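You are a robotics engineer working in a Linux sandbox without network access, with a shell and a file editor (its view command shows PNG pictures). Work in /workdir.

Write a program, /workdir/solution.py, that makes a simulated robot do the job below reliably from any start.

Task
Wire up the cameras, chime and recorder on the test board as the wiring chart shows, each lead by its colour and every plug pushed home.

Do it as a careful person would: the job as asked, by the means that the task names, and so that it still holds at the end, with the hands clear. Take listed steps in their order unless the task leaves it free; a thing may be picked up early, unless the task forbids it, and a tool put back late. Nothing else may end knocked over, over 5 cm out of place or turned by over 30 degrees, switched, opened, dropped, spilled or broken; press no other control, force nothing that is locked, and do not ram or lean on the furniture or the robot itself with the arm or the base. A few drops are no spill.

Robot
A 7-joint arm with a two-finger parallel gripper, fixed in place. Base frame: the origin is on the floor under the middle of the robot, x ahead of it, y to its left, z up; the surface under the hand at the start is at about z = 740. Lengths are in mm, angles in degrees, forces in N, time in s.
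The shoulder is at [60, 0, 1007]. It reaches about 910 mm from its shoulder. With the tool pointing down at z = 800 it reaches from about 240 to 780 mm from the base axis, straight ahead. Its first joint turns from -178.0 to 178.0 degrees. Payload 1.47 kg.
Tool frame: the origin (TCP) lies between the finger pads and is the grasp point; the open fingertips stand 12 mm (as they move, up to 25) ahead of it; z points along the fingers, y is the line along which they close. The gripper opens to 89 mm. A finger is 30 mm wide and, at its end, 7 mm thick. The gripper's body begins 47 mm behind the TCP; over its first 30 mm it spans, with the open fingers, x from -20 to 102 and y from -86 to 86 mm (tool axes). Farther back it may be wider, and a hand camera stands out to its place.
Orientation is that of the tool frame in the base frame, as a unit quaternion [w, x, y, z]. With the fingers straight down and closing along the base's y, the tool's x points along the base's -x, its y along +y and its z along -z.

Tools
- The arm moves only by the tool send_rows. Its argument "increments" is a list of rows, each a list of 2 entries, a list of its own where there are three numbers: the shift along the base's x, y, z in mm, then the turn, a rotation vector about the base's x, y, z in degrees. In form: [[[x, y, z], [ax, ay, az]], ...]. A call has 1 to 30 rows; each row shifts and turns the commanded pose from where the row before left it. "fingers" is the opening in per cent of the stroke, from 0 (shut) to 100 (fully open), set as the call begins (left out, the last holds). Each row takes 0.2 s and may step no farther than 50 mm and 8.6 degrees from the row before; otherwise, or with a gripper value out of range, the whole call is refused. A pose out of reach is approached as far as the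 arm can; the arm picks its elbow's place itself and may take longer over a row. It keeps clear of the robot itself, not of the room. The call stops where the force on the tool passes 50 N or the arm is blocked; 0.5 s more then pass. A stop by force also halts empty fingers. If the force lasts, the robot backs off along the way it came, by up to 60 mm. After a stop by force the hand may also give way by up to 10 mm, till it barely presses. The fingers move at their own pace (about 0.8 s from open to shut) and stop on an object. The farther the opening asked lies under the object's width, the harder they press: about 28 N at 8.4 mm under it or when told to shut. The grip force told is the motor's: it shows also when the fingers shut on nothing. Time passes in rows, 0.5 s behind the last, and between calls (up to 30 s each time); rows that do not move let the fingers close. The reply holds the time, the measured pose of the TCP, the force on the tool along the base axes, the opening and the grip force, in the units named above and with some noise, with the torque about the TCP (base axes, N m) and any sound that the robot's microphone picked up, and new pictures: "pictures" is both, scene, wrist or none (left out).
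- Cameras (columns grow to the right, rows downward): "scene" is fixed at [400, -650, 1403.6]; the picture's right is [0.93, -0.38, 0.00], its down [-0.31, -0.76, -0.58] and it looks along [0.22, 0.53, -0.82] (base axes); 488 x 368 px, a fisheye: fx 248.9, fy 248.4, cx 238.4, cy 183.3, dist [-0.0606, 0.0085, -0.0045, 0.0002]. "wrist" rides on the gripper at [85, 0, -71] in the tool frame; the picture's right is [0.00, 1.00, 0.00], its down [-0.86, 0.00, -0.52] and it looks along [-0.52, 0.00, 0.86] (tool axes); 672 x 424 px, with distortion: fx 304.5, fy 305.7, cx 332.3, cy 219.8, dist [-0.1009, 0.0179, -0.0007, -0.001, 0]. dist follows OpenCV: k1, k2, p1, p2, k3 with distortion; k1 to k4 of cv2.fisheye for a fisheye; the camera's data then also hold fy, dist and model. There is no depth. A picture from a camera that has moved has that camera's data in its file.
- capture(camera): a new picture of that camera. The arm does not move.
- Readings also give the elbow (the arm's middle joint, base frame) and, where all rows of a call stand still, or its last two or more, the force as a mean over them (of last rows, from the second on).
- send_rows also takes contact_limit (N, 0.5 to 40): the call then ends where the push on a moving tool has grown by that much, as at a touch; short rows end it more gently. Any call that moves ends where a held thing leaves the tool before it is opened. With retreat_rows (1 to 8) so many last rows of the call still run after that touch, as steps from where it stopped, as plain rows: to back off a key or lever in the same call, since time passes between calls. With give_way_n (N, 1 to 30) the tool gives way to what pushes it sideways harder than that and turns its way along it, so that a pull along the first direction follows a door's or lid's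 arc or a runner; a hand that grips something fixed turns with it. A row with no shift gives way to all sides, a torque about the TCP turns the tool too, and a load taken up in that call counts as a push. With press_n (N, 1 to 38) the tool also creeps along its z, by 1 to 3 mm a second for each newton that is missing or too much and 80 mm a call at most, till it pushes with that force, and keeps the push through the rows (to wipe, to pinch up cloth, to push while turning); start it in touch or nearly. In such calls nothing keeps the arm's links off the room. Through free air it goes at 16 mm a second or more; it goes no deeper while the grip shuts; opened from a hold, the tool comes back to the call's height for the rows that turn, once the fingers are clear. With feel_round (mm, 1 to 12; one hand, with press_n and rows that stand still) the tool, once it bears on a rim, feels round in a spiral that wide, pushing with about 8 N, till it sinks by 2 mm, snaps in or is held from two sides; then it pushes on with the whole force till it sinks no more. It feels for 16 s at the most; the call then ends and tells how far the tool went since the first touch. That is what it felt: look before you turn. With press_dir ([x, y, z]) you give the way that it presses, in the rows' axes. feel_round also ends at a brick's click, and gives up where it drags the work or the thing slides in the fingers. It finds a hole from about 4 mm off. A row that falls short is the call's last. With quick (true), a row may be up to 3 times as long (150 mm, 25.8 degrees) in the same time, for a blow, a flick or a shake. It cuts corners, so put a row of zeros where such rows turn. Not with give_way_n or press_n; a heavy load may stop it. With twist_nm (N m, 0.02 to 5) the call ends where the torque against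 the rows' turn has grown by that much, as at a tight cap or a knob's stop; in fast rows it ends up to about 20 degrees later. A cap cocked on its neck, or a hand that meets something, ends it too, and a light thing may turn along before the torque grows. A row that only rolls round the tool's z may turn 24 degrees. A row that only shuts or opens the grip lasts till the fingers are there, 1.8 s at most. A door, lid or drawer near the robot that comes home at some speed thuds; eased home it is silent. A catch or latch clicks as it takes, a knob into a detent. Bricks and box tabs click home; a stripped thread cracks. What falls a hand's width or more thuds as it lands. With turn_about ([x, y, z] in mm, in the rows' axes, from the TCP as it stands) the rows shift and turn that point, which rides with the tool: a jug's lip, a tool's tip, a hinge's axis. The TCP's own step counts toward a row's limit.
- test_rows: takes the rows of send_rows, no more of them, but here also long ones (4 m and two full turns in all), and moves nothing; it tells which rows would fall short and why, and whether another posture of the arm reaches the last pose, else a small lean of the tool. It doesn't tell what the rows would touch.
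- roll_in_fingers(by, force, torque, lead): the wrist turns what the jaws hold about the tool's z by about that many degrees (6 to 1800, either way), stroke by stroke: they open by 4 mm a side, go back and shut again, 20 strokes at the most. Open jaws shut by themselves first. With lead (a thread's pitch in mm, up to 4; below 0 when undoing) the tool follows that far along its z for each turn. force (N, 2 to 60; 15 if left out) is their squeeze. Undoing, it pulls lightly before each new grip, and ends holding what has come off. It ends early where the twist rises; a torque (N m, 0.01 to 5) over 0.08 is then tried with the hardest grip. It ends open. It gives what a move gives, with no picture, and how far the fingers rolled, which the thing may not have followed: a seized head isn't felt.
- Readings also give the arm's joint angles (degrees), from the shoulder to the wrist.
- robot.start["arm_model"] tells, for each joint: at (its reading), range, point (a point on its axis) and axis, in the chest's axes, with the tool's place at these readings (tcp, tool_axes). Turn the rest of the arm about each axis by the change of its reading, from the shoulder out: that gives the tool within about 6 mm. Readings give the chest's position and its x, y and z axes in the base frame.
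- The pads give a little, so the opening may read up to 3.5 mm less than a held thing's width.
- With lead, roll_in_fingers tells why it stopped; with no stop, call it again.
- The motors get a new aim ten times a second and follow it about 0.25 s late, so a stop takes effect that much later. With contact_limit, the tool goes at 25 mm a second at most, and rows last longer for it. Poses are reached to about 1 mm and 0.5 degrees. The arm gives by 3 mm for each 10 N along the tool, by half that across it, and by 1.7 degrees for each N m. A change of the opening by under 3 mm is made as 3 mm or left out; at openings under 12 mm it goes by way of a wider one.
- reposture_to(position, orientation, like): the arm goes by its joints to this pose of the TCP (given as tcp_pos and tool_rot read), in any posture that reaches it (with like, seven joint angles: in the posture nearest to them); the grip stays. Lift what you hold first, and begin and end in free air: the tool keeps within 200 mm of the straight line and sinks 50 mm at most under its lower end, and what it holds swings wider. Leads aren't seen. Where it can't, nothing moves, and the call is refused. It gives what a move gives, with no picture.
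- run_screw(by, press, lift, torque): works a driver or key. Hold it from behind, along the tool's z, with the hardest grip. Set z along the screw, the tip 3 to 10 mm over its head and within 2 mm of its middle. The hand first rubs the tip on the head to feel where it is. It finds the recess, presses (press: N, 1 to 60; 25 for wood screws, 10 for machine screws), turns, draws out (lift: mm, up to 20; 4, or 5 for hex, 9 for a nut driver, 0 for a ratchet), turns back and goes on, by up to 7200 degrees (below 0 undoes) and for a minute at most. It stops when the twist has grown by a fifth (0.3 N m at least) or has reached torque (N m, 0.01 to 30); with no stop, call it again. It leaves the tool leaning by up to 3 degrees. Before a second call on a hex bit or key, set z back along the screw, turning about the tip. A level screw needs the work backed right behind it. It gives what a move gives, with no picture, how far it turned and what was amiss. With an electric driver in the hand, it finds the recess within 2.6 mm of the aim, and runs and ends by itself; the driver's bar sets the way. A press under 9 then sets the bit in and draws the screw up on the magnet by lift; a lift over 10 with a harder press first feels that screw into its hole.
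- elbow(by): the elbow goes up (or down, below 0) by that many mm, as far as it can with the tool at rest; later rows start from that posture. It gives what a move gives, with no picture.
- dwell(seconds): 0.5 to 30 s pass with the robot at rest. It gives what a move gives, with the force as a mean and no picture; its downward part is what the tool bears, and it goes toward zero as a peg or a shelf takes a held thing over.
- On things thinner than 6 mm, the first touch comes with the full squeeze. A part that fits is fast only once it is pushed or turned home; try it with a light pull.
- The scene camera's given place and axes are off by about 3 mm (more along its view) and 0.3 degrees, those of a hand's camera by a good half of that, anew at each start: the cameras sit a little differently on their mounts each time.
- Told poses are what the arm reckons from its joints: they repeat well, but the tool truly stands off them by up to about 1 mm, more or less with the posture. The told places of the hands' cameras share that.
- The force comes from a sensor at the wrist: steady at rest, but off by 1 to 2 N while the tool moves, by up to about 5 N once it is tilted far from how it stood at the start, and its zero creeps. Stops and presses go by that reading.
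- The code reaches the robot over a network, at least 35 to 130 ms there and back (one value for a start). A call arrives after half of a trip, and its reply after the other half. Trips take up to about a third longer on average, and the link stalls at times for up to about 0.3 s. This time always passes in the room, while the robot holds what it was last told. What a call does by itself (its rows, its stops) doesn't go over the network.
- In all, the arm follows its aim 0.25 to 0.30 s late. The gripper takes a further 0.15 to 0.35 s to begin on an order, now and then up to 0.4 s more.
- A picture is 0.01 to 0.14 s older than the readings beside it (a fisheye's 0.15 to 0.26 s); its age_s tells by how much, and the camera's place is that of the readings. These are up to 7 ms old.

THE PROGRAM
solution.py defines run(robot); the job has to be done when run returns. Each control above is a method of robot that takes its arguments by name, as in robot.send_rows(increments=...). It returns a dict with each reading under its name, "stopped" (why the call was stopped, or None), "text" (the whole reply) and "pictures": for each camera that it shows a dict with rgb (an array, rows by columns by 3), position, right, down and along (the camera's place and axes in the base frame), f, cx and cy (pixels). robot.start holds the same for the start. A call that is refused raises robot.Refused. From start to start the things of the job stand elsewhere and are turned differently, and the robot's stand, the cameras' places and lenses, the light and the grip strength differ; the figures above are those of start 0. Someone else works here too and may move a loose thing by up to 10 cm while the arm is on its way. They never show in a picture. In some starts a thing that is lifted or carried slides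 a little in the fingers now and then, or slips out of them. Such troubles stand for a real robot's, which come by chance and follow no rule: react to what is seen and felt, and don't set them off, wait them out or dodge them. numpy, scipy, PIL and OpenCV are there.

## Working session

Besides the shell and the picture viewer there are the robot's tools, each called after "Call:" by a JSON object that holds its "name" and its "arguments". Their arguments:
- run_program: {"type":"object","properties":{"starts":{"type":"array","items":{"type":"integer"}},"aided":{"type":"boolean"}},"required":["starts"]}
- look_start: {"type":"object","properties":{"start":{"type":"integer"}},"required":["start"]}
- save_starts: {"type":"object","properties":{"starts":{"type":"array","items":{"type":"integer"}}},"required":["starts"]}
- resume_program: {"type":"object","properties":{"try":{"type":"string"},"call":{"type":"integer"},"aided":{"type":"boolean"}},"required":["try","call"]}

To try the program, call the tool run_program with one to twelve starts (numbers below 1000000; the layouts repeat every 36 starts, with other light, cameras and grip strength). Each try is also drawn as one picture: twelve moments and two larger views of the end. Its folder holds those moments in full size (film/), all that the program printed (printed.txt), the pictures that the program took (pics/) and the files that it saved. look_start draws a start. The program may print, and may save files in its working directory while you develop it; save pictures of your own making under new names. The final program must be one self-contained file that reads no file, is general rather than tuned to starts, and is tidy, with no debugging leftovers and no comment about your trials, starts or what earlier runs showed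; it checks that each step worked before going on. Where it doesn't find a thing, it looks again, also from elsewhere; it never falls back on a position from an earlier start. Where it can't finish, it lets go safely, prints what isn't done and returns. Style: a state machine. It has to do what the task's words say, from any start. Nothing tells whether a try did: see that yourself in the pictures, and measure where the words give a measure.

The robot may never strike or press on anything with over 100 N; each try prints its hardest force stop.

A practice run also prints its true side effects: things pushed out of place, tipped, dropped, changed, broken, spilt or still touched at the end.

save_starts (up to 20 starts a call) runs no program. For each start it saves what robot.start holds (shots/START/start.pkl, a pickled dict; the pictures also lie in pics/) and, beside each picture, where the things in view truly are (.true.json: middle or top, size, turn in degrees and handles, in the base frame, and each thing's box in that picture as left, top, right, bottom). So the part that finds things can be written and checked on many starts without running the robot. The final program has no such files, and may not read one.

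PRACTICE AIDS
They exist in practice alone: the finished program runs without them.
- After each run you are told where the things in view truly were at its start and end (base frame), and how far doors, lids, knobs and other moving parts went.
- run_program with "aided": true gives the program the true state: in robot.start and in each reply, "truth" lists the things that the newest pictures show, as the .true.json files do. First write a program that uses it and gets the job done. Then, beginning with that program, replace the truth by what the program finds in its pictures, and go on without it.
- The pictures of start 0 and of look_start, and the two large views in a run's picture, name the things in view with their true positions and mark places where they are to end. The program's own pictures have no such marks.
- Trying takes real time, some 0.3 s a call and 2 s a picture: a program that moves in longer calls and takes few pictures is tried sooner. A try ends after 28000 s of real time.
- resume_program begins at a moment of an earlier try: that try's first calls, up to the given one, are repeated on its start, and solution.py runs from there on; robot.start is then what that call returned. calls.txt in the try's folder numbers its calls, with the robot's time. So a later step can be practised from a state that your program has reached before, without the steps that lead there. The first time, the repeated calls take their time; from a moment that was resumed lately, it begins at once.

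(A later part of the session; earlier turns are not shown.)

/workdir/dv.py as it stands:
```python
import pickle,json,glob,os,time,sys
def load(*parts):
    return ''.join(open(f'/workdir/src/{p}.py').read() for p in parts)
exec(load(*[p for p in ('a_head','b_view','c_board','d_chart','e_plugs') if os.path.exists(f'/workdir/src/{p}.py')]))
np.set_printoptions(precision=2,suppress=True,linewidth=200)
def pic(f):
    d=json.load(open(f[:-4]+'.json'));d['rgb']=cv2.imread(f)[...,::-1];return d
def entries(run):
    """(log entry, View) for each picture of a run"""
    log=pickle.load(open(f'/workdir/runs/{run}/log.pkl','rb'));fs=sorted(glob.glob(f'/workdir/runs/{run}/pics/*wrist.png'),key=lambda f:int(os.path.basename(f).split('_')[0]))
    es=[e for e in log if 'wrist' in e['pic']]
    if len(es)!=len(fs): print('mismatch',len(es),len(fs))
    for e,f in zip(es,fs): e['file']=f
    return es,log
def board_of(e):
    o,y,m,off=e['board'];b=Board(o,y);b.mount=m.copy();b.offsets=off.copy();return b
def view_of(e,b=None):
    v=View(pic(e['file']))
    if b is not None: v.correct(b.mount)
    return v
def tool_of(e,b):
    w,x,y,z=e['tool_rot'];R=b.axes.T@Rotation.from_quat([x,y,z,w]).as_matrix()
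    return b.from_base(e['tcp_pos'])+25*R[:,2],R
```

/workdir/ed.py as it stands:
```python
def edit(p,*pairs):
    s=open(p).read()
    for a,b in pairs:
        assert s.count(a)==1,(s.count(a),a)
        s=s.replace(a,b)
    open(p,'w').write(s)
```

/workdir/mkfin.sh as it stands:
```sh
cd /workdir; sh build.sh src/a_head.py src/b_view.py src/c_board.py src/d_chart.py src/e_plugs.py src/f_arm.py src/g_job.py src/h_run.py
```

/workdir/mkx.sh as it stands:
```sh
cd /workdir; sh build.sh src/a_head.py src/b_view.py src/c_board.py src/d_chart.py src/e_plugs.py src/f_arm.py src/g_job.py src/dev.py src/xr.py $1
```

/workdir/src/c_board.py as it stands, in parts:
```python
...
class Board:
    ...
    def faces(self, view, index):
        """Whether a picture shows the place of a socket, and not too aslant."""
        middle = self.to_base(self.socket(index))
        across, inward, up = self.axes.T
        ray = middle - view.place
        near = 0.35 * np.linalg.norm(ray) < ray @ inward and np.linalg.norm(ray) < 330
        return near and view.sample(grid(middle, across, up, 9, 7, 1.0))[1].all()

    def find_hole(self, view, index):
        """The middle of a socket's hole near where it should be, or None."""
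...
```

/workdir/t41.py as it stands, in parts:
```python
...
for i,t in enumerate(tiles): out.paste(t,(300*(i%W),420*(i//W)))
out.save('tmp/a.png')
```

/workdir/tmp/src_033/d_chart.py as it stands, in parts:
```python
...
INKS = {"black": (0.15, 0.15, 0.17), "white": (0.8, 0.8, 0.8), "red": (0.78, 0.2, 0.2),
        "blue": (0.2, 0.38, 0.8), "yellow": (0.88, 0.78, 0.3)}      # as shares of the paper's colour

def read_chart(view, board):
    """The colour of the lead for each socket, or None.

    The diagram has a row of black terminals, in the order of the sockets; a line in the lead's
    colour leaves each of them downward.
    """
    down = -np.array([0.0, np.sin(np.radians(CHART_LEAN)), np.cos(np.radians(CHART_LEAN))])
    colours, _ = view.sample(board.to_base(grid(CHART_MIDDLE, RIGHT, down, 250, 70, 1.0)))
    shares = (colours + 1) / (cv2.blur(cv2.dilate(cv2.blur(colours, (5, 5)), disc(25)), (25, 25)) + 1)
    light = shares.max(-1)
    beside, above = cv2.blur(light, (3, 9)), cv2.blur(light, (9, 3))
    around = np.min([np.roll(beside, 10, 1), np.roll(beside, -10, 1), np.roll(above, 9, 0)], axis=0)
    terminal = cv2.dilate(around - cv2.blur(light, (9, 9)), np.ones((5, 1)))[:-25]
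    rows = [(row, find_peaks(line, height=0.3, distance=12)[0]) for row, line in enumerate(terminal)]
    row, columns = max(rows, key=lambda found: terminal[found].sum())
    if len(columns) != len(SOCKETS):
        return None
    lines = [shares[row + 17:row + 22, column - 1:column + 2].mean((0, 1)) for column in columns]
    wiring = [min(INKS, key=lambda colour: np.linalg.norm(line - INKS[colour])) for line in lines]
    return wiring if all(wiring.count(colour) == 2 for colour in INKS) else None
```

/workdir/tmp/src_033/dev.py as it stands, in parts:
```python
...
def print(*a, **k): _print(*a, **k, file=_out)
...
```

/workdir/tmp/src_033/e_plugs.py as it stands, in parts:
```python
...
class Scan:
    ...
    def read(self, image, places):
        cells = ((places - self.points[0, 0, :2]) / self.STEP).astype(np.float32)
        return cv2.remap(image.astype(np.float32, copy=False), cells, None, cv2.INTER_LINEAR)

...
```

Call:
{"name": "run_program", "arguments": {"starts": [502,697,157,104,612,113,659,674,703,732,734,628], "aided": true}}

```text
start 502: the program ran to its end; ended at 533 s after 226 calls; force stops 0; side effects: none; picture: runs/050_start502/film.png
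truly, at the start (base frame, mm): black lead middle [344.0, 548.0, 750.0]; black usb plug middle [280.0, 644.0, 752.0], turned 43.0 degrees; black small usb plug middle [251.0, 617.0, 752.0], turned 43.0 degrees; white lead middle [286.0, 493.0, 750.0]; white usb plug middle [222.0, 590.0, 752.0], turned 43.0 degrees; red lead middle [486.0, 338.0, 750.0]; red usb plug middle [422.0, 435.0, 752.0], turned 43.0 degrees; red round plug middle [393.0, 408.0, 753.0], turned 43.0 degrees; blue lead middle [686.0, 184.0, 751.0]; blue network plug middle [621.0, 283.0, 754.0], turned 43.0 degrees; blue network plug middle [592.0, 255.0, 754.0], turned 43.0 degrees; yellow lead middle [628.0, 129.0, 751.0]; yellow network plug middle [563.0, 228.0, 754.0], turned 43.0 degrees; yellow network plug middle [533.0, 200.0, 754.0], turned 43.0 degrees
truly, at the end (base frame, mm): black lead middle [407.0, 538.0, 768.0]; black usb plug middle [520.0, 503.0, 786.0], turned -45.0 degrees; black small usb plug middle [348.0, 673.0, 786.0], turned -45.0 degrees; white lead middle [383.0, 483.0, 766.0]; white usb plug middle [493.0, 529.0, 786.0], turned -45.0 degrees; white small usb plug middle [423.0, 599.0, 786.0], turned -45.0 degrees; red lead middle [551.0, 364.0, 767.0]; red usb plug middle [546.0, 476.0, 786.0], turned -45.0 degrees; red round plug middle [602.0, 418.0, 786.0], turned -46.0 degrees; blue lead middle [715.0, 256.0, 765.0]; blue network plug middle [639.0, 386.0, 786.0], turned -44.0 degrees; blue network plug middle [797.0, 228.0, 786.0], turned -45.0 degrees; yellow lead middle [682.0, 240.0, 766.0]; yellow network plug middle [670.0, 355.0, 786.0], turned -45.0 degrees; yellow network plug middle [734.0, 292.0, 786.0], turned -45.0 degrees; test board middle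 [533.0, 419.0, 799.0], turned -45.0 degrees
truly, parts that move: light switch rocker turns from -7 (shut) to 7 (open) degrees: 7 at the start, 7 to 7 on the way, 7 at the end
wired 10 {'find_board': 1, 'hover': 13, 'grasp': 10} unwind 0 short 0

start 697: the program ran to its end; ended at 501 s after 225 calls; force stops 0; side effects: none; picture: runs/050_start697/film.png
truly, at the start (base frame, mm): black lead middle [305.0, 582.0, 750.0]; black usb plug middle [241.0, 679.0, 752.0], turned 43.0 degrees; black small usb plug middle [212.0, 651.0, 752.0], turned 43.0 degrees; white lead middle [247.0, 527.0, 750.0]; white usb plug middle [182.0, 624.0, 752.0], turned 43.0 degrees; white small usb plug middle [154.0, 596.0, 752.0], turned 43.0 degrees; red lead middle [447.0, 373.0, 750.0]; red usb plug middle [383.0, 470.0, 752.0], turned 43.0 degrees; red round plug middle [354.0, 442.0, 753.0], turned 43.0 degrees; blue lead middle [647.0, 219.0, 751.0]; blue network plug middle [582.0, 317.0, 754.0], turned 43.0 degrees; blue network plug middle [553.0, 290.0, 754.0], turned 43.0 degrees; yellow lead middle [589.0, 164.0, 751.0]; yellow network plug middle [523.0, 263.0, 754.0], turned 43.0 degrees; yellow network plug middle [494.0, 235.0, 754.0], turned 43.0 degrees; test board middle [480.0, 447.0, 799.0], turned -47.0 degrees
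truly, at the end (base frame, mm): black lead middle [371.0, 576.0, 768.0]; black usb plug middle [482.0, 540.0, 786.0], turned -46.0 degrees; black small usb plug middle [311.0, 711.0, 786.0], turned -45.0 degrees; white lead middle [345.0, 520.0, 767.0]; white usb plug middle [456.0, 566.0, 786.0], turned -45.0 degrees; white small usb plug middle [385.0, 637.0, 786.0], turned -45.0 degrees; red lead middle [513.0, 401.0, 767.0]; red usb plug middle [508.0, 514.0, 786.0], turned -45.0 degrees; red round plug middle [565.0, 456.0, 786.0], turned -46.0 degrees; blue lead middle [677.0, 294.0, 765.0]; blue network plug middle [601.0, 424.0, 786.0], turned -45.0 degrees; blue network plug middle [760.0, 266.0, 786.0], turned -46.0 degrees; yellow lead middle [644.0, 277.0, 766.0]; yellow network plug middle [632.0, 393.0, 786.0], turned -45.0 degrees; yellow network plug middle [696.0, 329.0, 786.0], turned -45.0 degrees; test board middle [495.0, 457.0, 799.0], turned -45.0 degrees
wired 10 {'find_board': 1, 'hover': 13, 'grasp': 10} unwind 0 short 0

start 157: the program ran to its end; ended at 559 s after 244 calls; force stops 0; side effects: none; picture: runs/050_start157/film.png
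truly, at the start (base frame, mm): black lead middle [305.0, 582.0, 750.0]; white lead middle [247.0, 527.0, 750.0]; red lead middle [447.0, 373.0, 750.0]; red usb plug middle [383.0, 470.0, 752.0], turned 43.0 degrees; red round plug middle [354.0, 442.0, 753.0], turned 43.0 degrees; blue lead middle [647.0, 219.0, 751.0]; blue network plug middle [582.0, 317.0, 754.0], turned 43.0 degrees; blue network plug middle [553.0, 290.0, 754.0], turned 43.0 degrees; yellow lead middle [589.0, 164.0, 751.0]; yellow network plug middle [523.0, 263.0, 754.0], turned 43.0 degrees; yellow network plug middle [494.0, 235.0, 754.0], turned 43.0 degrees; test board middle [480.0, 447.0, 799.0], turned -47.0 degrees
truly, at the end (base frame, mm): black lead middle [375.0, 576.0, 768.0]; black usb plug middle [483.0, 540.0, 786.0], turned -45.0 degrees; black small usb plug middle [312.0, 710.0, 786.0], turned -45.0 degrees; white lead middle [346.0, 520.0, 766.0]; white usb plug middle [456.0, 565.0, 786.0], turned -45.0 degrees; white small usb plug middle [386.0, 636.0, 786.0], turned -45.0 degrees; red lead middle [513.0, 401.0, 766.0]; red usb plug middle [509.0, 513.0, 786.0], turned -45.0 degrees; red round plug middle [565.0, 456.0, 786.0], turned -46.0 degrees; blue lead middle [679.0, 294.0, 765.0]; blue network plug middle [602.0, 424.0, 786.0], turned -44.0 degrees; blue network plug middle [761.0, 266.0, 786.0], turned -45.0 degrees; yellow lead middle [646.0, 278.0, 768.0]; yellow network plug middle [633.0, 393.0, 786.0], turned -45.0 degrees; yellow network plug middle [697.0, 330.0, 786.0], turned -45.0 degrees; test board middle [496.0, 456.0, 799.0], turned -45.0 degrees
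wired 10 {'find_board': 1, 'hover': 15, 'grasp': 10} unwind 0 short 1

start 104: the program ran to its end; ended at 521 s after 233 calls; force stops 0; side effects: none; picture: runs/050_start104/film.png
truly, at the start (base frame, mm): black lead middle [197.0, 625.0, 750.0]; black usb plug middle [132.0, 721.0, 752.0], turned 44.0 degrees; black small usb plug middle [103.0, 694.0, 752.0], turned 44.0 degrees; white lead middle [139.0, 570.0, 750.0]; white usb plug middle [74.0, 666.0, 752.0], turned 44.0 degrees; white small usb plug middle [45.0, 638.0, 752.0], turned 44.0 degrees; red lead middle [341.0, 417.0, 750.0]; red usb plug middle [276.0, 513.0, 752.0], turned 44.0 degrees; red round plug middle [247.0, 486.0, 753.0], turned 44.0 degrees; blue lead middle [542.0, 265.0, 751.0]; blue network plug middle [476.0, 363.0, 754.0], turned 44.0 degrees; blue network plug middle [447.0, 335.0, 754.0], turned 44.0 degrees; yellow lead middle [485.0, 210.0, 751.0]; yellow network plug middle [418.0, 308.0, 754.0], turned 44.0 degrees; yellow network plug middle [389.0, 280.0, 754.0], turned 44.0 degrees; test board middle [373.0, 492.0, 799.0], turned -46.0 degrees
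truly, at the end (base frame, mm): black lead middle [258.0, 618.0, 767.0]; black usb plug middle [369.0, 582.0, 786.0], turned -46.0 degrees; black small usb plug middle [199.0, 753.0, 786.0], turned -45.0 degrees; white lead middle [233.0, 562.0, 765.0]; white usb plug middle [343.0, 608.0, 785.0], turned -45.0 degrees; white small usb plug middle [273.0, 678.0, 786.0], turned -45.0 degrees; red lead middle [401.0, 442.0, 766.0]; red usb plug middle [396.0, 555.0, 786.0], turned -43.0 degrees; red round plug middle [453.0, 498.0, 786.0], turned -45.0 degrees; blue lead middle [566.0, 336.0, 765.0]; blue network plug middle [489.0, 466.0, 786.0], turned -44.0 degrees; blue network plug middle [647.0, 307.0, 786.0], turned -46.0 degrees; yellow lead middle [533.0, 320.0, 767.0]; yellow network plug middle [520.0, 435.0, 786.0], turned -45.0 degrees; yellow network plug middle [584.0, 372.0, 786.0], turned -45.0 degrees; test board middle [383.0, 499.0, 799.0], turned -45.0 degrees
wired 10 {'find_board': 1, 'hover': 13, 'grasp': 10} unwind 0 short 0

start 612: the program ran to its end; ended at 519 s after 226 calls; force stops 0; side effects: none; picture: runs/050_start612/film.png
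truly, at the start (base frame, mm): black lead middle [208.0, 534.0, 750.0]; black usb plug middle [141.0, 629.0, 752.0], turned 45.0 degrees; black small usb plug middle [113.0, 600.0, 752.0], turned 45.0 degrees; white lead middle [152.0, 478.0, 750.0]; white usb plug middle [84.0, 572.0, 752.0], turned 45.0 degrees; white small usb plug middle [56.0, 544.0, 752.0], turned 45.0 degrees; red lead middle [357.0, 330.0, 750.0]; red usb plug middle [290.0, 425.0, 752.0], turned 45.0 degrees; red round plug middle [262.0, 396.0, 753.0], turned 45.0 degrees; blue lead middle [563.0, 183.0, 751.0]; blue network plug middle [494.0, 279.0, 754.0], turned 45.0 degrees; blue network plug middle [466.0, 251.0, 754.0], turned 45.0 degrees; yellow lead middle [506.0, 126.0, 751.0]; yellow network plug middle [437.0, 222.0, 754.0], turned 45.0 degrees; yellow network plug middle [409.0, 194.0, 754.0], turned 45.0 degrees
truly, at the end (base frame, mm): black lead middle [275.0, 534.0, 768.0]; black usb plug middle [383.0, 498.0, 786.0], turned -45.0 degrees; black small usb plug middle [212.0, 669.0, 786.0], turned -45.0 degrees; white lead middle [246.0, 478.0, 766.0]; white usb plug middle [357.0, 524.0, 786.0], turned -45.0 degrees; white small usb plug middle [286.0, 594.0, 786.0], turned -45.0 degrees; red lead middle [415.0, 360.0, 766.0]; red usb plug middle [409.0, 471.0, 786.0], turned -45.0 degrees; red round plug middle [467.0, 414.0, 786.0], turned -46.0 degrees; blue lead middle [579.0, 252.0, 765.0]; blue network plug middle [503.0, 382.0, 786.0], turned -45.0 degrees; blue network plug middle [661.0, 224.0, 786.0], turned -45.0 degrees; yellow lead middle [546.0, 235.0, 766.0]; yellow network plug middle [534.0, 351.0, 786.0], turned -45.0 degrees; yellow network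 plug middle [597.0, 287.0, 786.0], turned -45.0 degrees; test board middle [396.0, 414.0, 799.0], turned -45.0 degrees
wired 10 {'find_board': 1, 'hover': 14, 'grasp': 10} unwind 1 short 0

start 113: the program ran to its end; ended at 531 s after 232 calls; force stops 0; side effects: none; picture: runs/050_start113/film.png
truly, at the start (base frame, mm): black lead middle [184.0, 543.0, 750.0]; black usb plug middle [119.0, 639.0, 752.0], turned 44.0 degrees; black small usb plug middle [90.0, 611.0, 752.0], turned 44.0 degrees; white lead middle [126.0, 487.0, 750.0]; white usb plug middle [61.0, 583.0, 752.0], turned 44.0 degrees; red lead middle [328.0, 334.0, 750.0]; red usb plug middle [263.0, 431.0, 752.0], turned 44.0 degrees; red round plug middle [234.0, 403.0, 753.0], turned 44.0 degrees; blue lead middle [529.0, 182.0, 751.0]; blue network plug middle [463.0, 280.0, 754.0], turned 44.0 degrees; blue network plug middle [434.0, 252.0, 754.0], turned 44.0 degrees; yellow lead middle [471.0, 127.0, 751.0]; yellow network plug middle [405.0, 225.0, 754.0], turned 44.0 degrees; yellow network plug middle [376.0, 197.0, 754.0], turned 44.0 degrees; test board middle [360.0, 409.0, 799.0], turned -46.0 degrees; light switch rocker middle [378.0, 802.0, 1193.0], turned to 7.0 degrees (shut -7.0, open 7.0)
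truly, at the end (base frame, mm): black lead middle [257.0, 546.0, 767.0]; black usb plug middle [370.0, 511.0, 786.0], turned -46.0 degrees; black small usb plug middle [199.0, 681.0, 786.0], turned -45.0 degrees; white lead middle [234.0, 491.0, 766.0]; white usb plug middle [344.0, 537.0, 786.0], turned -45.0 degrees; white small usb plug middle [273.0, 607.0, 786.0], turned -45.0 degrees; red lead middle [401.0, 372.0, 766.0]; red usb plug middle [397.0, 484.0, 786.0], turned -45.0 degrees; red round plug middle [453.0, 427.0, 786.0], turned -46.0 degrees; blue lead middle [566.0, 265.0, 765.0]; blue network plug middle [490.0, 395.0, 786.0], turned -45.0 degrees; blue network plug middle [648.0, 237.0, 786.0], turned -45.0 degrees; yellow lead middle [533.0, 248.0, 767.0]; yellow network plug middle [521.0, 364.0, 786.0], turned -45.0 degrees; yellow network plug middle [584.0, 300.0, 786.0], turned -45.0 degrees; test board middle [383.0, 427.0, 799.0], turned -45.0 degrees
truly, parts that move: light switch rocker turns from -7 (shut) to 7 (open) degrees: 7 at the start, 7 to 7 on the way, 7 at the end
wired 10 {'find_board': 1, 'hover': 13, 'grasp': 10} unwind 0 short 0

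start 659: the program ran to its end; ended at 538 s after 231 calls; force stops 0; side effects: none; picture: runs/050_start659/film.png
truly, at the start (base frame, mm): black lead middle [230.0, 527.0, 750.0]; black usb plug middle [164.0, 623.0, 752.0], turned 45.0 degrees; black small usb plug middle [135.0, 594.0, 752.0], turned 45.0 degrees; white lead middle [173.0, 471.0, 750.0]; white usb plug middle [107.0, 566.0, 752.0], turned 45.0 degrees; white small usb plug middle [78.0, 538.0, 752.0], turned 45.0 degrees; red lead middle [377.0, 321.0, 750.0]; red usb plug middle [311.0, 416.0, 752.0], turned 45.0 degrees; red round plug middle [282.0, 388.0, 753.0], turned 45.0 degrees; blue lead middle [580.0, 171.0, 751.0]; blue network plug middle [512.0, 268.0, 754.0], turned 45.0 degrees; blue network plug middle [484.0, 240.0, 754.0], turned 45.0 degrees; yellow lead middle [523.0, 115.0, 751.0]; yellow network plug middle [455.0, 212.0, 754.0], turned 45.0 degrees; yellow network plug middle [427.0, 184.0, 754.0], turned 45.0 degrees
truly, at the end (base frame, mm): black lead middle [291.0, 519.0, 768.0]; black usb plug middle [399.0, 482.0, 786.0], turned -45.0 degrees; black small usb plug middle [228.0, 653.0, 786.0], turned -45.0 degrees; white lead middle [262.0, 462.0, 767.0]; white usb plug middle [373.0, 508.0, 786.0], turned -45.0 degrees; white small usb plug middle [302.0, 579.0, 786.0], turned -45.0 degrees; red lead middle [430.0, 344.0, 767.0]; red usb plug middle [425.0, 456.0, 786.0], turned -45.0 degrees; red round plug middle [482.0, 398.0, 786.0], turned -46.0 degrees; blue lead middle [595.0, 236.0, 765.0]; blue network plug middle [519.0, 366.0, 786.0], turned -45.0 degrees; blue network plug middle [677.0, 208.0, 786.0], turned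 -45.0 degrees; yellow lead middle [562.0, 220.0, 766.0]; yellow network plug middle [550.0, 335.0, 786.0], turned -45.0 degrees; yellow network plug middle [613.0, 272.0, 786.0], turned -45.0 degrees; test board middle [412.0, 399.0, 799.0], turned -45.0 degrees
wired 10 {'find_board': 1, 'hover': 14, 'grasp': 10} unwind 2 short 0

start 674: the program ran to its end; ended at 518 s after 225 calls; force stops 0; side effects: none; picture: runs/050_start674/film.png
truly, at the start (base frame, mm): black lead middle [326.0, 542.0, 750.0]; white lead middle [271.0, 485.0, 750.0]; red lead middle [478.0, 340.0, 750.0]; red usb plug middle [410.0, 434.0, 752.0], turned 46.0 degrees; red round plug middle [382.0, 405.0, 753.0], turned 46.0 degrees; blue lead middle [686.0, 195.0, 751.0]; blue network plug middle [615.0, 291.0, 754.0], turned 46.0 degrees; blue network plug middle [588.0, 262.0, 754.0], turned 46.0 degrees; yellow lead middle [630.0, 138.0, 751.0]; yellow network plug middle [560.0, 233.0, 754.0], turned 46.0 degrees; yellow network plug middle [532.0, 205.0, 754.0], turned 46.0 degrees
truly, at the end (base frame, mm): black lead middle [400.0, 551.0, 768.0]; black usb plug middle [507.0, 514.0, 786.0], turned -45.0 degrees; black small usb plug middle [337.0, 685.0, 786.0], turned -44.0 degrees; white lead middle [371.0, 494.0, 766.0]; white usb plug middle [481.0, 540.0, 786.0], turned -45.0 degrees; white small usb plug middle [411.0, 611.0, 786.0], turned -45.0 degrees; red lead middle [539.0, 376.0, 766.0]; red usb plug middle [534.0, 488.0, 786.0], turned -45.0 degrees; red round plug middle [591.0, 431.0, 786.0], turned -46.0 degrees; blue lead middle [704.0, 269.0, 765.0]; blue network plug middle [627.0, 399.0, 786.0], turned -45.0 degrees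; blue network plug middle [786.0, 241.0, 786.0], turned -45.0 degrees; yellow lead middle [670.0, 252.0, 766.0]; yellow network plug middle [658.0, 367.0, 786.0], turned -45.0 degrees; yellow network plug middle [722.0, 304.0, 786.0], turned -45.0 degrees; test board middle [521.0, 431.0, 799.0], turned -45.0 degrees
wired 10 {'find_board': 1, 'hover': 14, 'grasp': 10} unwind 0 short 0

start 703: the program ran to its end; ended at 535 s after 228 calls; force stops 0; side effects: none; picture: runs/050_start703/film.png
truly, at the start (base frame, mm): black lead middle [224.0, 572.0, 750.0]; black usb plug middle [158.0, 667.0, 752.0], turned 45.0 degrees; black small usb plug middle [130.0, 639.0, 752.0], turned 44.0 degrees; white lead middle [167.0, 516.0, 750.0]; white usb plug middle [101.0, 611.0, 752.0], turned 45.0 degrees; white small usb plug middle [73.0, 583.0, 752.0], turned 44.0 degrees; red lead middle [371.0, 365.0, 750.0]; red usb plug middle [305.0, 461.0, 752.0], turned 45.0 degrees; red round plug middle [276.0, 433.0, 753.0], turned 45.0 degrees; blue lead middle [574.0, 215.0, 751.0]; blue network plug middle [506.0, 313.0, 754.0], turned 45.0 degrees; blue network plug middle [478.0, 285.0, 754.0], turned 44.0 degrees; yellow lead middle [517.0, 159.0, 751.0]; yellow network plug middle [449.0, 257.0, 754.0], turned 45.0 degrees; yellow network plug middle [421.0, 229.0, 754.0], turned 44.0 degrees
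truly, at the end (base frame, mm): black lead middle [296.0, 577.0, 767.0]; black usb plug middle [409.0, 542.0, 786.0], turned -45.0 degrees; black small usb plug middle [238.0, 713.0, 786.0], turned -44.0 degrees; white lead middle [272.0, 523.0, 766.0]; white usb plug middle [383.0, 568.0, 786.0], turned -45.0 degrees; white small usb plug middle [312.0, 639.0, 786.0], turned -44.0 degrees; red lead middle [440.0, 404.0, 767.0]; red usb plug middle [435.0, 516.0, 786.0], turned -45.0 degrees; red round plug middle [493.0, 459.0, 786.0], turned -46.0 degrees; blue lead middle [605.0, 297.0, 765.0]; blue network plug middle [529.0, 427.0, 786.0], turned -45.0 degrees; blue network plug middle [687.0, 268.0, 786.0], turned -45.0 degrees; yellow lead middle [572.0, 280.0, 766.0]; yellow network plug middle [560.0, 395.0, 786.0], turned -45.0 degrees; yellow network plug middle [623.0, 332.0, 786.0], turned -45.0 degrees; test board middle [422.0, 459.0, 799.0], turned -45.0 degrees
wired 10 {'find_board': 1, 'hover': 13, 'grasp': 10} unwind 0 short 0

start 732: the program ran to its end; ended at 525 s after 230 calls; force stops 0; side effects: none; picture: runs/050_start732/film.png
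truly, at the start (base frame, mm): black lead middle [307.0, 507.0, 750.0]; black usb plug middle [237.0, 600.0, 752.0], turned 47.0 degrees; black small usb plug middle [210.0, 571.0, 752.0], turned 47.0 degrees; white lead middle [252.0, 449.0, 750.0]; white usb plug middle [182.0, 542.0, 752.0], turned 47.0 degrees; white small usb plug middle [155.0, 513.0, 752.0], turned 47.0 degrees; red lead middle [460.0, 306.0, 750.0]; red usb plug middle [391.0, 399.0, 752.0], turned 47.0 degrees; red round plug middle [364.0, 370.0, 753.0], turned 47.0 degrees; blue lead middle [669.0, 164.0, 751.0]; blue network plug middle [598.0, 259.0, 754.0], turned 47.0 degrees; blue network plug middle [571.0, 229.0, 754.0], turned 47.0 degrees; yellow lead middle [614.0, 106.0, 751.0]; yellow network plug middle [543.0, 200.0, 754.0], turned 47.0 degrees; yellow network plug middle [516.0, 171.0, 754.0], turned 47.0 degrees
truly, at the end (base frame, mm): black lead middle [368.0, 510.0, 768.0]; black usb plug middle [478.0, 474.0, 786.0], turned -45.0 degrees; black small usb plug middle [307.0, 644.0, 786.0], turned -45.0 degrees; white lead middle [341.0, 454.0, 767.0]; white usb plug middle [452.0, 500.0, 786.0], turned -45.0 degrees; white small usb plug middle [381.0, 570.0, 786.0], turned -45.0 degrees; red lead middle [511.0, 334.0, 766.0]; red usb plug middle [505.0, 446.0, 786.0], turned -40.0 degrees; red round plug middle [561.0, 390.0, 786.0], turned -46.0 degrees; blue lead middle [675.0, 229.0, 765.0]; blue network plug middle [598.0, 358.0, 786.0], turned -45.0 degrees; blue network plug middle [756.0, 200.0, 786.0], turned -46.0 degrees; yellow lead middle [642.0, 212.0, 766.0]; yellow network plug middle [629.0, 327.0, 786.0], turned -45.0 degrees; yellow network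 plug middle [692.0, 263.0, 786.0], turned -45.0 degrees; test board middle [491.0, 390.0, 799.0], turned -45.0 degrees
wired 10 {'find_board': 1, 'hover': 13, 'grasp': 10} unwind 1 short 0

start 734: the program ran to its end; ended at 514 s after 222 calls; force stops 0; side effects: none; picture: runs/050_start734/film.png
truly, at the start (base frame, mm): black lead middle [334.0, 476.0, 750.0]; black usb plug middle [270.0, 573.0, 752.0], turned 43.0 degrees; black small usb plug middle [241.0, 545.0, 752.0], turned 43.0 degrees; white lead middle [275.0, 421.0, 750.0]; white usb plug middle [211.0, 518.0, 752.0], turned 43.0 degrees; red lead middle [476.0, 266.0, 750.0]; red usb plug middle [412.0, 363.0, 752.0], turned 43.0 degrees; red round plug middle [382.0, 336.0, 753.0], turned 43.0 degrees; blue lead middle [676.0, 112.0, 751.0]; blue network plug middle [610.0, 211.0, 754.0], turned 43.0 degrees; blue network plug middle [581.0, 183.0, 754.0], turned 43.0 degrees; yellow lead middle [617.0, 57.0, 751.0]; yellow network plug middle [552.0, 156.0, 754.0], turned 43.0 degrees; yellow network plug middle [523.0, 128.0, 754.0], turned 43.0 degrees; test board middle [508.0, 341.0, 799.0], turned -47.0 degrees; light switch rocker middle [519.0, 732.0, 1193.0], turned to 7.0 degrees (shut -7.0, open 7.0)
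truly, at the end (base frame, mm): black lead middle [403.0, 471.0, 768.0]; black usb plug middle [516.0, 436.0, 786.0], turned -46.0 degrees; black small usb plug middle [345.0, 606.0, 786.0], turned -45.0 degrees; white lead middle [380.0, 416.0, 766.0]; white usb plug middle [490.0, 462.0, 786.0], turned -45.0 degrees; white small usb plug middle [419.0, 532.0, 786.0], turned -45.0 degrees; red lead middle [547.0, 296.0, 766.0]; red usb plug middle [542.0, 409.0, 786.0], turned -44.0 degrees; red round plug middle [599.0, 352.0, 786.0], turned -46.0 degrees; blue lead middle [712.0, 190.0, 765.0]; blue network plug middle [636.0, 320.0, 786.0], turned -45.0 degrees; blue network plug middle [794.0, 162.0, 786.0], turned -45.0 degrees; yellow lead middle [679.0, 174.0, 767.0]; yellow network plug middle [667.0, 289.0, 786.0], turned -45.0 degrees; yellow network plug middle [730.0, 225.0, 786.0], turned -45.0 degrees; test board middle [529.0, 352.0, 799.0], turned -45.0 degrees
truly, parts that move: light switch rocker turns from -7 (shut) to 7 (open) degrees: 7 at the start, 7 to 7 on the way, 7 at the end
wired 10 {'find_board': 1, 'hover': 13, 'grasp': 10} unwind 1 short 0

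start 628: the program ran to its end; ended at 496 s after 229 calls; force stops 0; side effects: none; picture: runs/050_start628/film.png
truly, at the start (base frame, mm): black lead middle [262.0, 618.0, 750.0]; black usb plug middle [198.0, 715.0, 752.0], turned 43.0 degrees; black small usb plug middle [169.0, 688.0, 752.0], turned 43.0 degrees; white lead middle [203.0, 563.0, 750.0]; white usb plug middle [140.0, 660.0, 752.0], turned 43.0 degrees; white small usb plug middle [111.0, 633.0, 752.0], turned 43.0 degrees; red lead middle [404.0, 408.0, 750.0]; red usb plug middle [340.0, 506.0, 752.0], turned 43.0 degrees; red round plug middle [311.0, 478.0, 753.0], turned 43.0 degrees; blue lead middle [603.0, 254.0, 751.0]; blue network plug middle [538.0, 353.0, 754.0], turned 43.0 degrees; blue network plug middle [509.0, 325.0, 754.0], turned 43.0 degrees; yellow lead middle [545.0, 199.0, 751.0]; yellow network plug middle [480.0, 298.0, 754.0], turned 43.0 degrees; yellow network plug middle [451.0, 271.0, 754.0], turned 43.0 degrees
truly, at the end (base frame, mm): black lead middle [330.0, 615.0, 767.0]; black usb plug middle [443.0, 579.0, 786.0], turned -45.0 degrees; black small usb plug middle [272.0, 750.0, 786.0], turned -45.0 degrees; white lead middle [306.0, 560.0, 766.0]; white usb plug middle [417.0, 605.0, 785.0], turned -45.0 degrees; white small usb plug middle [346.0, 676.0, 786.0], turned -45.0 degrees; red lead middle [474.0, 439.0, 767.0]; red usb plug middle [469.0, 552.0, 786.0], turned -42.0 degrees; red round plug middle [526.0, 495.0, 786.0], turned -46.0 degrees; blue lead middle [639.0, 333.0, 765.0]; blue network plug middle [562.0, 463.0, 786.0], turned -44.0 degrees; blue network plug middle [721.0, 305.0, 786.0], turned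 -45.0 degrees; yellow lead middle [607.0, 317.0, 766.0]; yellow network plug middle [594.0, 433.0, 786.0], turned -45.0 degrees; yellow network plug middle [657.0, 369.0, 786.0], turned -45.0 degrees; test board middle [456.0, 496.0, 799.0], turned -45.0 degrees
wired 10 {'find_board': 1, 'hover': 13, 'grasp': 10} unwind 0 short 0
```

```bash
cd /workdir; for r in runs/050_*; do echo "$r charts $(grep -c 'read_chart:' $r/dev.txt) looks $(grep -c 'find_board:' $r/dev.txt) sweeps $(grep -c ' sweep:' $r/dev.txt) holeopen $(grep -c hole_open $r/dev.txt) checkpics $(grep -c 'check:.*PIC' $r/dev.txt) scores $(grep '== hover -> GRASP' $r/dev.txt | sed -E 's/.*float64\(([0-9.]+)\)\) tilt.*/\1/' | sort -n | head -3 | tr '\n' ' ') gaps $(grep '== check' $r/dev.txt | sed -E 's/.*gap=([^ ]+) .*/\1/' | sort -g | sed -n '1p;$p' | tr '\n' ' ')"; done; grep -B2 -A3 "out of reach" runs/050_start157/dev.txt | cut -c1-200; grep "^==" runs/050_start157/dev.txt | grep -v -E "insert|check|grasp" | cut -c1-130 | sed -n 5,45p
```

```text
runs/050_start104 charts 1 looks 1 sweeps 12 holeopen 0 checkpics 10 scores 0.92 0.93 0.93  gaps -1.2 -0.4 
runs/050_start113 charts 1 looks 1 sweeps 12 holeopen 0 checkpics 10 scores 0.92 0.92 0.93  gaps -1.3 -0.2 
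runs/050_start157 charts 1 looks 1 sweeps 18 holeopen 0 checkpics 10 scores 0.91 0.92 0.93  gaps -1.8 -0.1 
runs/050_start502 charts 2 looks 1 sweeps 12 holeopen 0 checkpics 10 scores 0.89 0.9 0.93  gaps -1.3 0.6 
runs/050_start612 charts 1 looks 1 sweeps 12 holeopen 0 checkpics 10 scores 0.92 0.92 0.93  gaps -1.2 -0.7 
runs/050_start628 charts 1 looks 1 sweeps 12 holeopen 0 checkpics 10 scores 0.92 0.92 0.93  gaps -1.4 -0.1 
runs/050_start659 charts 1 looks 1 sweeps 12 holeopen 0 checkpics 10 scores 0.92 0.93 0.94  gaps -1.4 -0.4 
runs/050_start674 charts 1 looks 1 sweeps 12 holeopen 0 checkpics 10 scores 0.9 0.92 0.93  gaps -1.2 0.7 
runs/050_start697 charts 2 looks 1 sweeps 12 holeopen 0 checkpics 10 scores 0.91 0.92 0.93  gaps -1.2 1.2 
runs/050_start703 charts 1 looks 1 sweeps 12 holeopen 0 checkpics 10 scores 0.91 0.92 0.93  gaps -1.2 0.0 
runs/050_start732 charts 1 looks 1 sweeps 12 holeopen 0 checkpics 10 scores 0.89 0.92 0.92  gaps -1.3 0.2 
runs/050_start734 charts 1 looks 1 sweeps 12 holeopen 0 checkpics 10 scores 0.92 0.92 0.93  gaps -1.7 -0.1 
#76 t194 insert:1038 F[-306.9, -38.2, 37.9] A[90.1, 8.3, -0.1] w12.7 f[0, 0, 0] j[66, 59, 13, 55, -17, 60, 35]
#77 t196 insert:1033 F[-309.1, -26.8, 36.6] A[90.1, 7.6, -0.2] w12.7 f[0, 0, 0] j[67, 65, 13, 45, -17, 65, 33]
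#78 t203 press:578 F[-308.4, -17.3, 37.0] A[90.3, 6.5, -0.1] w12.7 f[0, -1, 0] j[69, 76, 12, 24, -15, 75, 29] out of reach, approached as far as the arm can: row 3 (row 3: the arm is stretched; short 
#79 t204 press:578 F[-308.3, -17.1, 36.4] A[90.3, 8.0, 0.1] w12.7 f[0, 1, 0] j[67, 68, 13, 39, -16, 67, 32]
#80 t206 press:578 F[-308.3, -17.1, 36.4] A[90.2, 8.0, 0.0] w12.7 f[0, 1, 0] j[67, 68, 13, 39, -16, 67, 32]
#81 t207 let_go:727 F[-308.3, -17.1, 36.4] A[90.2, 8.0, 0.0] w27.3 f[0, 0, 0] j[67, 68, 13, 39, -16, 67, 32]
== search -> SEARCH None sNone gap=None plug=None tilt=None cpu28.0
== search -> HOVER black sNone gap=None plug=('USB', [-332.3, -77.3], np.float64(179.9), np.float64(0.96)) tilt=None cpu0.0
== hover -> GRASP black s3 gap=None plug=('USB', [-331.7, -77.3], np.float64(180.0), np.float64(0.95)) tilt=None cpu1.3
== search -> HOVER black s3 gap=-1.4 plug=('USB', [-332.2, -116.7], np.float64(179.9), np.float64(0.89)) tilt=3 cpu0.0
== hover -> SEARCH black s3 gap=-1.4 plug=('USB', [-332.2, -116.7], np.float64(179.9), np.float64(0.89)) tilt=3 cpu0.9
== search -> HOVER black s3 gap=-1.4 plug=('small USB', [-315.4, -115.6], np.float64(184.8), np.float64(0.95)) tilt=3 cpu0.0
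== hover -> GRASP black s0 gap=-1.4 plug=('small USB', [-315.6, -115.4], np.float64(184.8), np.float64(0.95)) tilt=3 cpu0.9
== search -> HOVER red s0 gap=-0.5 plug=('USB', [-81.7, -117.1], np.float64(179.8), np.float64(0.95)) tilt=8 cpu0.0
== hover -> GRASP red s4 gap=-0.5 plug=('USB', [-77.1, -121.1], np.float64(183.9), np.float64(0.96)) tilt=8 cpu1.1
== search -> HOVER red s4 gap=-1.0 plug=('round', [-82.1, -157.7], np.float64(179.4), np.float64(0.95)) tilt=3 cpu0.0
== hover -> GRASP red s5 gap=-1.0 plug=('round', [-81.6, -158.0], np.float64(177.9), np.float64(0.96)) tilt=3 cpu1.1
== search -> HOVER white s5 gap=-0.1 plug=('USB', [-332.7, -157.6], np.float64(180.9), np.float64(0.92)) tilt=3 cpu0.0
== hover -> GRASP white s2 gap=-0.1 plug=('USB', [-332.6, -157.5], np.float64(179.7), np.float64(0.93)) tilt=3 cpu1.5
== search -> HOVER white s2 gap=-1.0 plug=('small USB', [-333.7, -197.9], np.float64(180.6), np.float64(0.9)) tilt=3 cpu0.0
== hover -> SEARCH white s2 gap=-1.0 plug=('small USB', [-333.7, -197.9], np.float64(180.6), np.float64(0.9)) tilt=3 cpu1.4
== search -> HOVER white s2 gap=-1.0 plug=('small USB', [-299.8, -196.6], np.float64(167.0), np.float64(0.86)) tilt=3 cpu0.0
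== hover -> GRASP white s1 gap=-1.0 plug=('small USB', [-299.9, -196.9], np.float64(166.5), np.float64(0.94)) tilt=3 cpu1.1
== search -> HOVER blue s1 gap=-1.8 plug=('network', [166.8, -78.3], np.float64(178.9), np.float64(0.94)) tilt=5 cpu0.0
== hover -> GRASP blue s6 gap=-1.8 plug=('network', [167.7, -78.8], np.float64(179.8), np.float64(0.95)) tilt=5 cpu1.4
== search -> HOVER blue s6 gap=-0.7 plug=('network', [167.7, -120.1], np.float64(181.0), np.float64(0.95)) tilt=3 cpu0.0
== hover -> SEARCH blue s6 gap=-0.7 plug=('network', [167.7, -120.1], np.float64(181.0), np.float64(0.95)) tilt=3 cpu1.4
== search -> HOVER blue s6 gap=-0.7 plug=('network', [146.9, -123.0], np.float64(152.5), np.float64(0.96)) tilt=3 cpu0.0
== hover -> SEARCH blue s6 gap=-0.7 plug=('network', [146.9, -123.0], np.float64(152.5), np.float64(0.96)) tilt=3 cpu1.4
== search -> SEARCH blue s6 gap=-0.7 plug=('network', [146.9, -123.0], np.float64(152.5), np.float64(0.96)) tilt=3 cpu12.0
== search -> HOVER blue s6 gap=-0.7 plug=('network', [147.7, -122.9], np.float64(151.6), np.float64(0.96)) tilt=3 cpu0.0
== hover -> GRASP blue s9 gap=-0.7 plug=('network', [147.1, -122.4], np.float64(151.7), np.float64(0.96)) tilt=3 cpu1.5
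== search -> HOVER yellow s9 gap=-1.1 plug=('network', [167.3, -159.8], np.float64(180.1), np.float64(0.89)) tilt=12 cpu0.0
== hover -> GRASP yellow s7 gap=-1.1 plug=('network', [167.3, -159.4], np.float64(179.1), np.float64(0.91)) tilt=12 cpu1.4
== search -> HOVER yellow s7 gap=-0.8 plug=('network', [167.3, -199.7], np.float64(179.7), np.float64(0.86)) tilt=3 cpu0.0
== hover -> SEARCH yellow s7 gap=-0.8 plug=('network', [167.3, -199.7], np.float64(179.7), np.float64(0.86)) tilt=3 cpu1.5
== search -> SEARCH yellow s7 gap=-0.8 plug=('network', [167.3, -199.7], np.float64(179.7), np.float64(0.86)) tilt=3 cpu7.9
== search -> HOVER yellow s7 gap=-0.8 plug=('network', [127.8, -213.5], np.float64(191.3), np.float64(0.83)) tilt=3 cpu0.0
== hover -> GRASP yellow s8 gap=-0.8 plug=('network', [127.4, -212.8], np.float64(189.8), np.float64(0.92)) tilt=3 cpu1.5
== search -> INSPECT yellow s8 gap=-0.7 plug=('network', [127.4, -212.8], np.float64(189.8), np.float64(0.92)) tilt=12 cpu0.0
== inspect -> FINISH yellow s8 gap=-0.7 plug=('network', [127.4, -212.8], np.float64(189.8), np.float64(0.92)) tilt=12 cpu3.3
== finish -> DONE yellow s8 gap=-0.7 plug=('network', [127.4, -212.8], np.float64(189.8), np.float64(0.92)) tilt=12 cpu0.0
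```

```bash
cd /workdir && cat > t55.py <<'E'
"""chart margins"""
from dv import *
src=open('src/d_chart.py').read(); body=src[src.index('def read_chart'):].replace('def read_chart','def rc')
body=body[:body.index('    if len(columns) != len')]+'''    lines = [shares[row + 17:row + 22, column - 1:column + 2].mean((0, 1)) for column in columns]
    return colours, terminal, row, columns, lines
'''
exec(body)
WANT=['black','white','white','black','red','red','blue','yellow','yellow','blue']
ims=[]
for r in sorted(sum((glob.glob('runs/'+g) for g in sys.argv[1:]),[])):
    es,log=entries(r[5:])
    for e in es:
        if e['tag'] and e['tag'][0].startswith('read_chart'):
            b=board_of(e); v=view_of(e,b); col,t,row,cs,lines=rc(v,b)
            allp=np.sort(t[row][find_peaks(t[row],distance=12)[0]])[::-1]
            marg=[round(float(min(np.linalg.norm(l-INKS[c]) for c in INKS if c!=w)-np.linalg.norm(l-INKS[w])),2) for l,w in zip(lines,WANT)] if len(cs)==10 else None
            ok=read_chart(v,b)==WANT
            if not ok or allp[9]<0.38 or allp[10]>0.22 or min(marg)<0.12:
                print(r[5:],e['n'],ok,'row',row,'n',len(cs),'10th %.2f 11th %.2f'%(allp[9],allp[10]),marg)
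                im=np.clip(col,0,255).astype(np.uint8)[...,::-1].copy()
                for c in cs: cv2.circle(im,(int(c),row),2,(0,255,0),-1); cv2.circle(im,(int(c),row+19),1,(255,0,255),-1)
                cv2.putText(im,r[5:]+' '+str(ok),(3,135),0,0.45,(0,0,255),1); ims.append(im)
if ims:
    ims=ims[:12]
    if len(ims)%2: ims.append(ims[0]*0)
    cv2.imwrite('tmp/a.png',cv2.resize(np.vstack([np.hstack(ims[i:i+2]) for i in range(0,len(ims),2)]),None,fx=1.4,fy=1.4))
E
python t55.py '050_*' '028_*' '021_*' '031_*'
```

```text
021_start32 16 True row 64 n 10 10th 0.82 11th 0.23 [0.62, 0.4, 0.4, 0.62, 0.57, 0.5, 0.55, 0.49, 0.5, 0.45]
021_start4 16 False row 68 n 11 10th 0.75 11th 0.31 None
031_start432 22 True row 66 n 10 10th 0.81 11th 0.24 [0.6, 0.4, 0.4, 0.59, 0.53, 0.52, 0.64, 0.43, 0.45, 0.61]
031_start440 22 True row 65 n 10 10th 0.81 11th 0.26 [0.61, 0.42, 0.41, 0.63, 0.49, 0.45, 0.43, 0.45, 0.48, 0.42]
050_start502 22 False row 64 n 11 10th 0.75 11th 0.30 None
050_start697 22 False row 64 n 11 10th 0.71 11th 0.30 None
```

View /workdir/tmp/a.png

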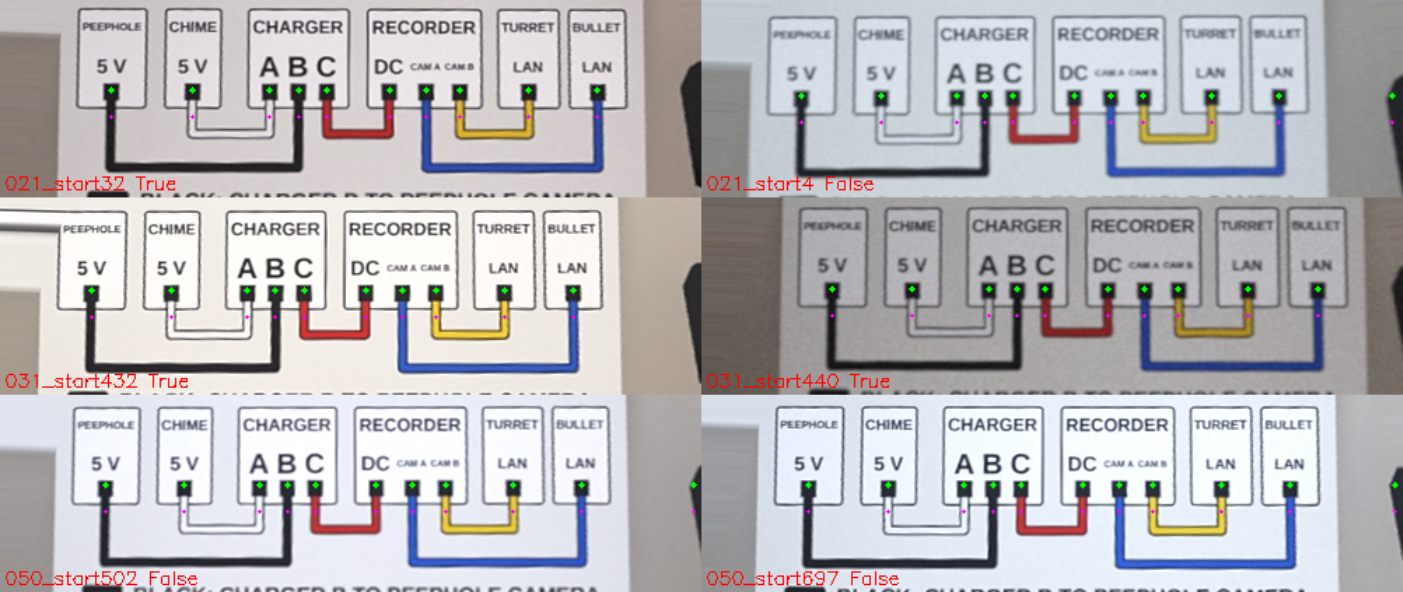

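```bash
cd /workdir && python - <<'E'
from ed import edit
edit('src/d_chart.py', ("height=0.3,", "height=0.45,"))
E
sed -i 's/allp\[9\]<0.38 or allp\[10\]>0.22/allp[9]<0.68 or allp[10]>0.33/' t55.py; python t55.py '050_*' '028_*' '021_*' '031_*' '032_*' '023_*' '022_*'
cat > t56.py <<'E'
"""hole margins in the survey"""
from dv import *
src=open('src/c_board.py').read()
for r in sorted(sum((glob.glob('runs/'+g) for g in sys.argv[1:]),[])):
    es,log=entries(r[5:]); sc=[]
    b=board_of([e for e in es if e['tag'] and e['tag'][0].startswith('sweep')][0])
    keep=peak
    def spy(s):
        t=keep(s); sc.append(t[0]); return t
    per={}
    for e in es:
        if e['tag'] and e['tag'][0].startswith('survey') and e['n']<45:
            v=view_of(e,b)
            for i in range(10):
                if b.faces(v,i):
                    globals()['peak']=spy; b.find_hole(v,i); globals()['peak']=keep
                    per.setdefault(i,[]).append(round(sc[-1],2))
    print(r[5:],'n',len(sc),'below',sum(s<0.83 for s in sc),'median %.2f'%np.median(sc),'worst best',min((max(v),i) for i,v in per.items()))
E
python t56.py '050_*'
```

```text
Traceback (most recent call last):
  File "/workdir/t56.py", line 17, in <module>
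    per.setdefault(i,[]).append(round(sc[-1],2))
                                      ~~^^^^
IndexError: list index out of range
```

```bash
cd /workdir && sed -i "s/globals()\['peak'\]/dv.__dict__['peak']/g; s/^from dv import \*/import dv\nfrom dv import */" t56.py && python t56.py '050_*' '028_*'
```

```text
028_start24 n 13 below 0 median 0.99 worst best (0.98, 3)
028_start25 n 15 below 0 median 0.98 worst best (0.97, 2)
028_start302 n 15 below 0 median 0.99 worst best (0.97, 8)
028_start304 n 15 below 0 median 0.99 worst best (0.98, 3)
028_start305 n 14 below 0 median 0.99 worst best (0.98, 2)
028_start35 n 15 below 0 median 0.98 worst best (0.97, 2)
028_start403 n 13 below 0 median 0.99 worst best (0.98, 3)
028_start408 n 15 below 0 median 0.97 worst best (0.96, 2)
028_start416 n 14 below 0 median 0.98 worst best (0.97, 2)
028_start418 n 15 below 0 median 0.99 worst best (0.97, 8)
028_start422 n 15 below 0 median 0.99 worst best (0.98, 2)
028_start423 n 15 below 0 median 0.99 worst best (0.98, 8)
050_start104 n 14 below 0 median 0.99 worst best (0.97, 8)
050_start113 n 15 below 0 median 0.98 worst best (0.97, 2)
050_start157 n 15 below 0 median 0.99 worst best (0.98, 2)
050_start502 n 16 below 0 median 0.99 worst best (0.98, 8)
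050_start612 n 13 below 0 median 0.99 worst best (0.98, 3)
050_start628 n 15 below 0 median 0.98 worst best (0.97, 2)
050_start659 n 15 below 0 median 0.99 worst best (0.97, 8)
050_start674 n 14 below 0 median 0.99 worst best (0.98, 8)
050_start697 n 14 below 0 median 0.99 worst best (0.98, 2)
050_start703 n 14 below 0 median 0.99 worst best (0.98, 8)
050_start732 n 15 below 0 median 0.98 worst best (0.98, 2)
050_start734 n 15 below 0 median 0.98 worst best (0.97, 3)
```

```bash
cd /workdir && sh mkfin.sh && diff solution.py tmp/solution_033.py; cp solution.py tmp/solution_051.py; python -c "import ast;ast.parse(open('solution.py').read())"; awk 'length>120' solution.py | wc -l
```

```text
292c292
<     if score + np.sort(steps(pose, 3.0))[2:].mean() < 1.15:
---
>     if score < 0.72 or np.sort(steps(pose, 3.0))[2:].mean() < 0.12:
318c318
<     rows = [(row, find_peaks(line, height=0.45, distance=12)[0]) for row, line in enumerate(terminal)]
---
>     rows = [(row, find_peaks(line, height=0.3, distance=12)[0]) for row, line in enumerate(terminal)]
770,771c770,771
<             arm.move(([u, -45, 70], angles), ([u, -30, 20], angles), step=25, fingers=0)
<             arm.slide(60 * INWARD, 2.01, contact_limit=22)
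---
>             arm.move(([u, -45, 70], angles), ([u, -35, 20], angles), step=25, fingers=0)
>             arm.slide(120 * INWARD, 4.01, contact_limit=22)
0
```

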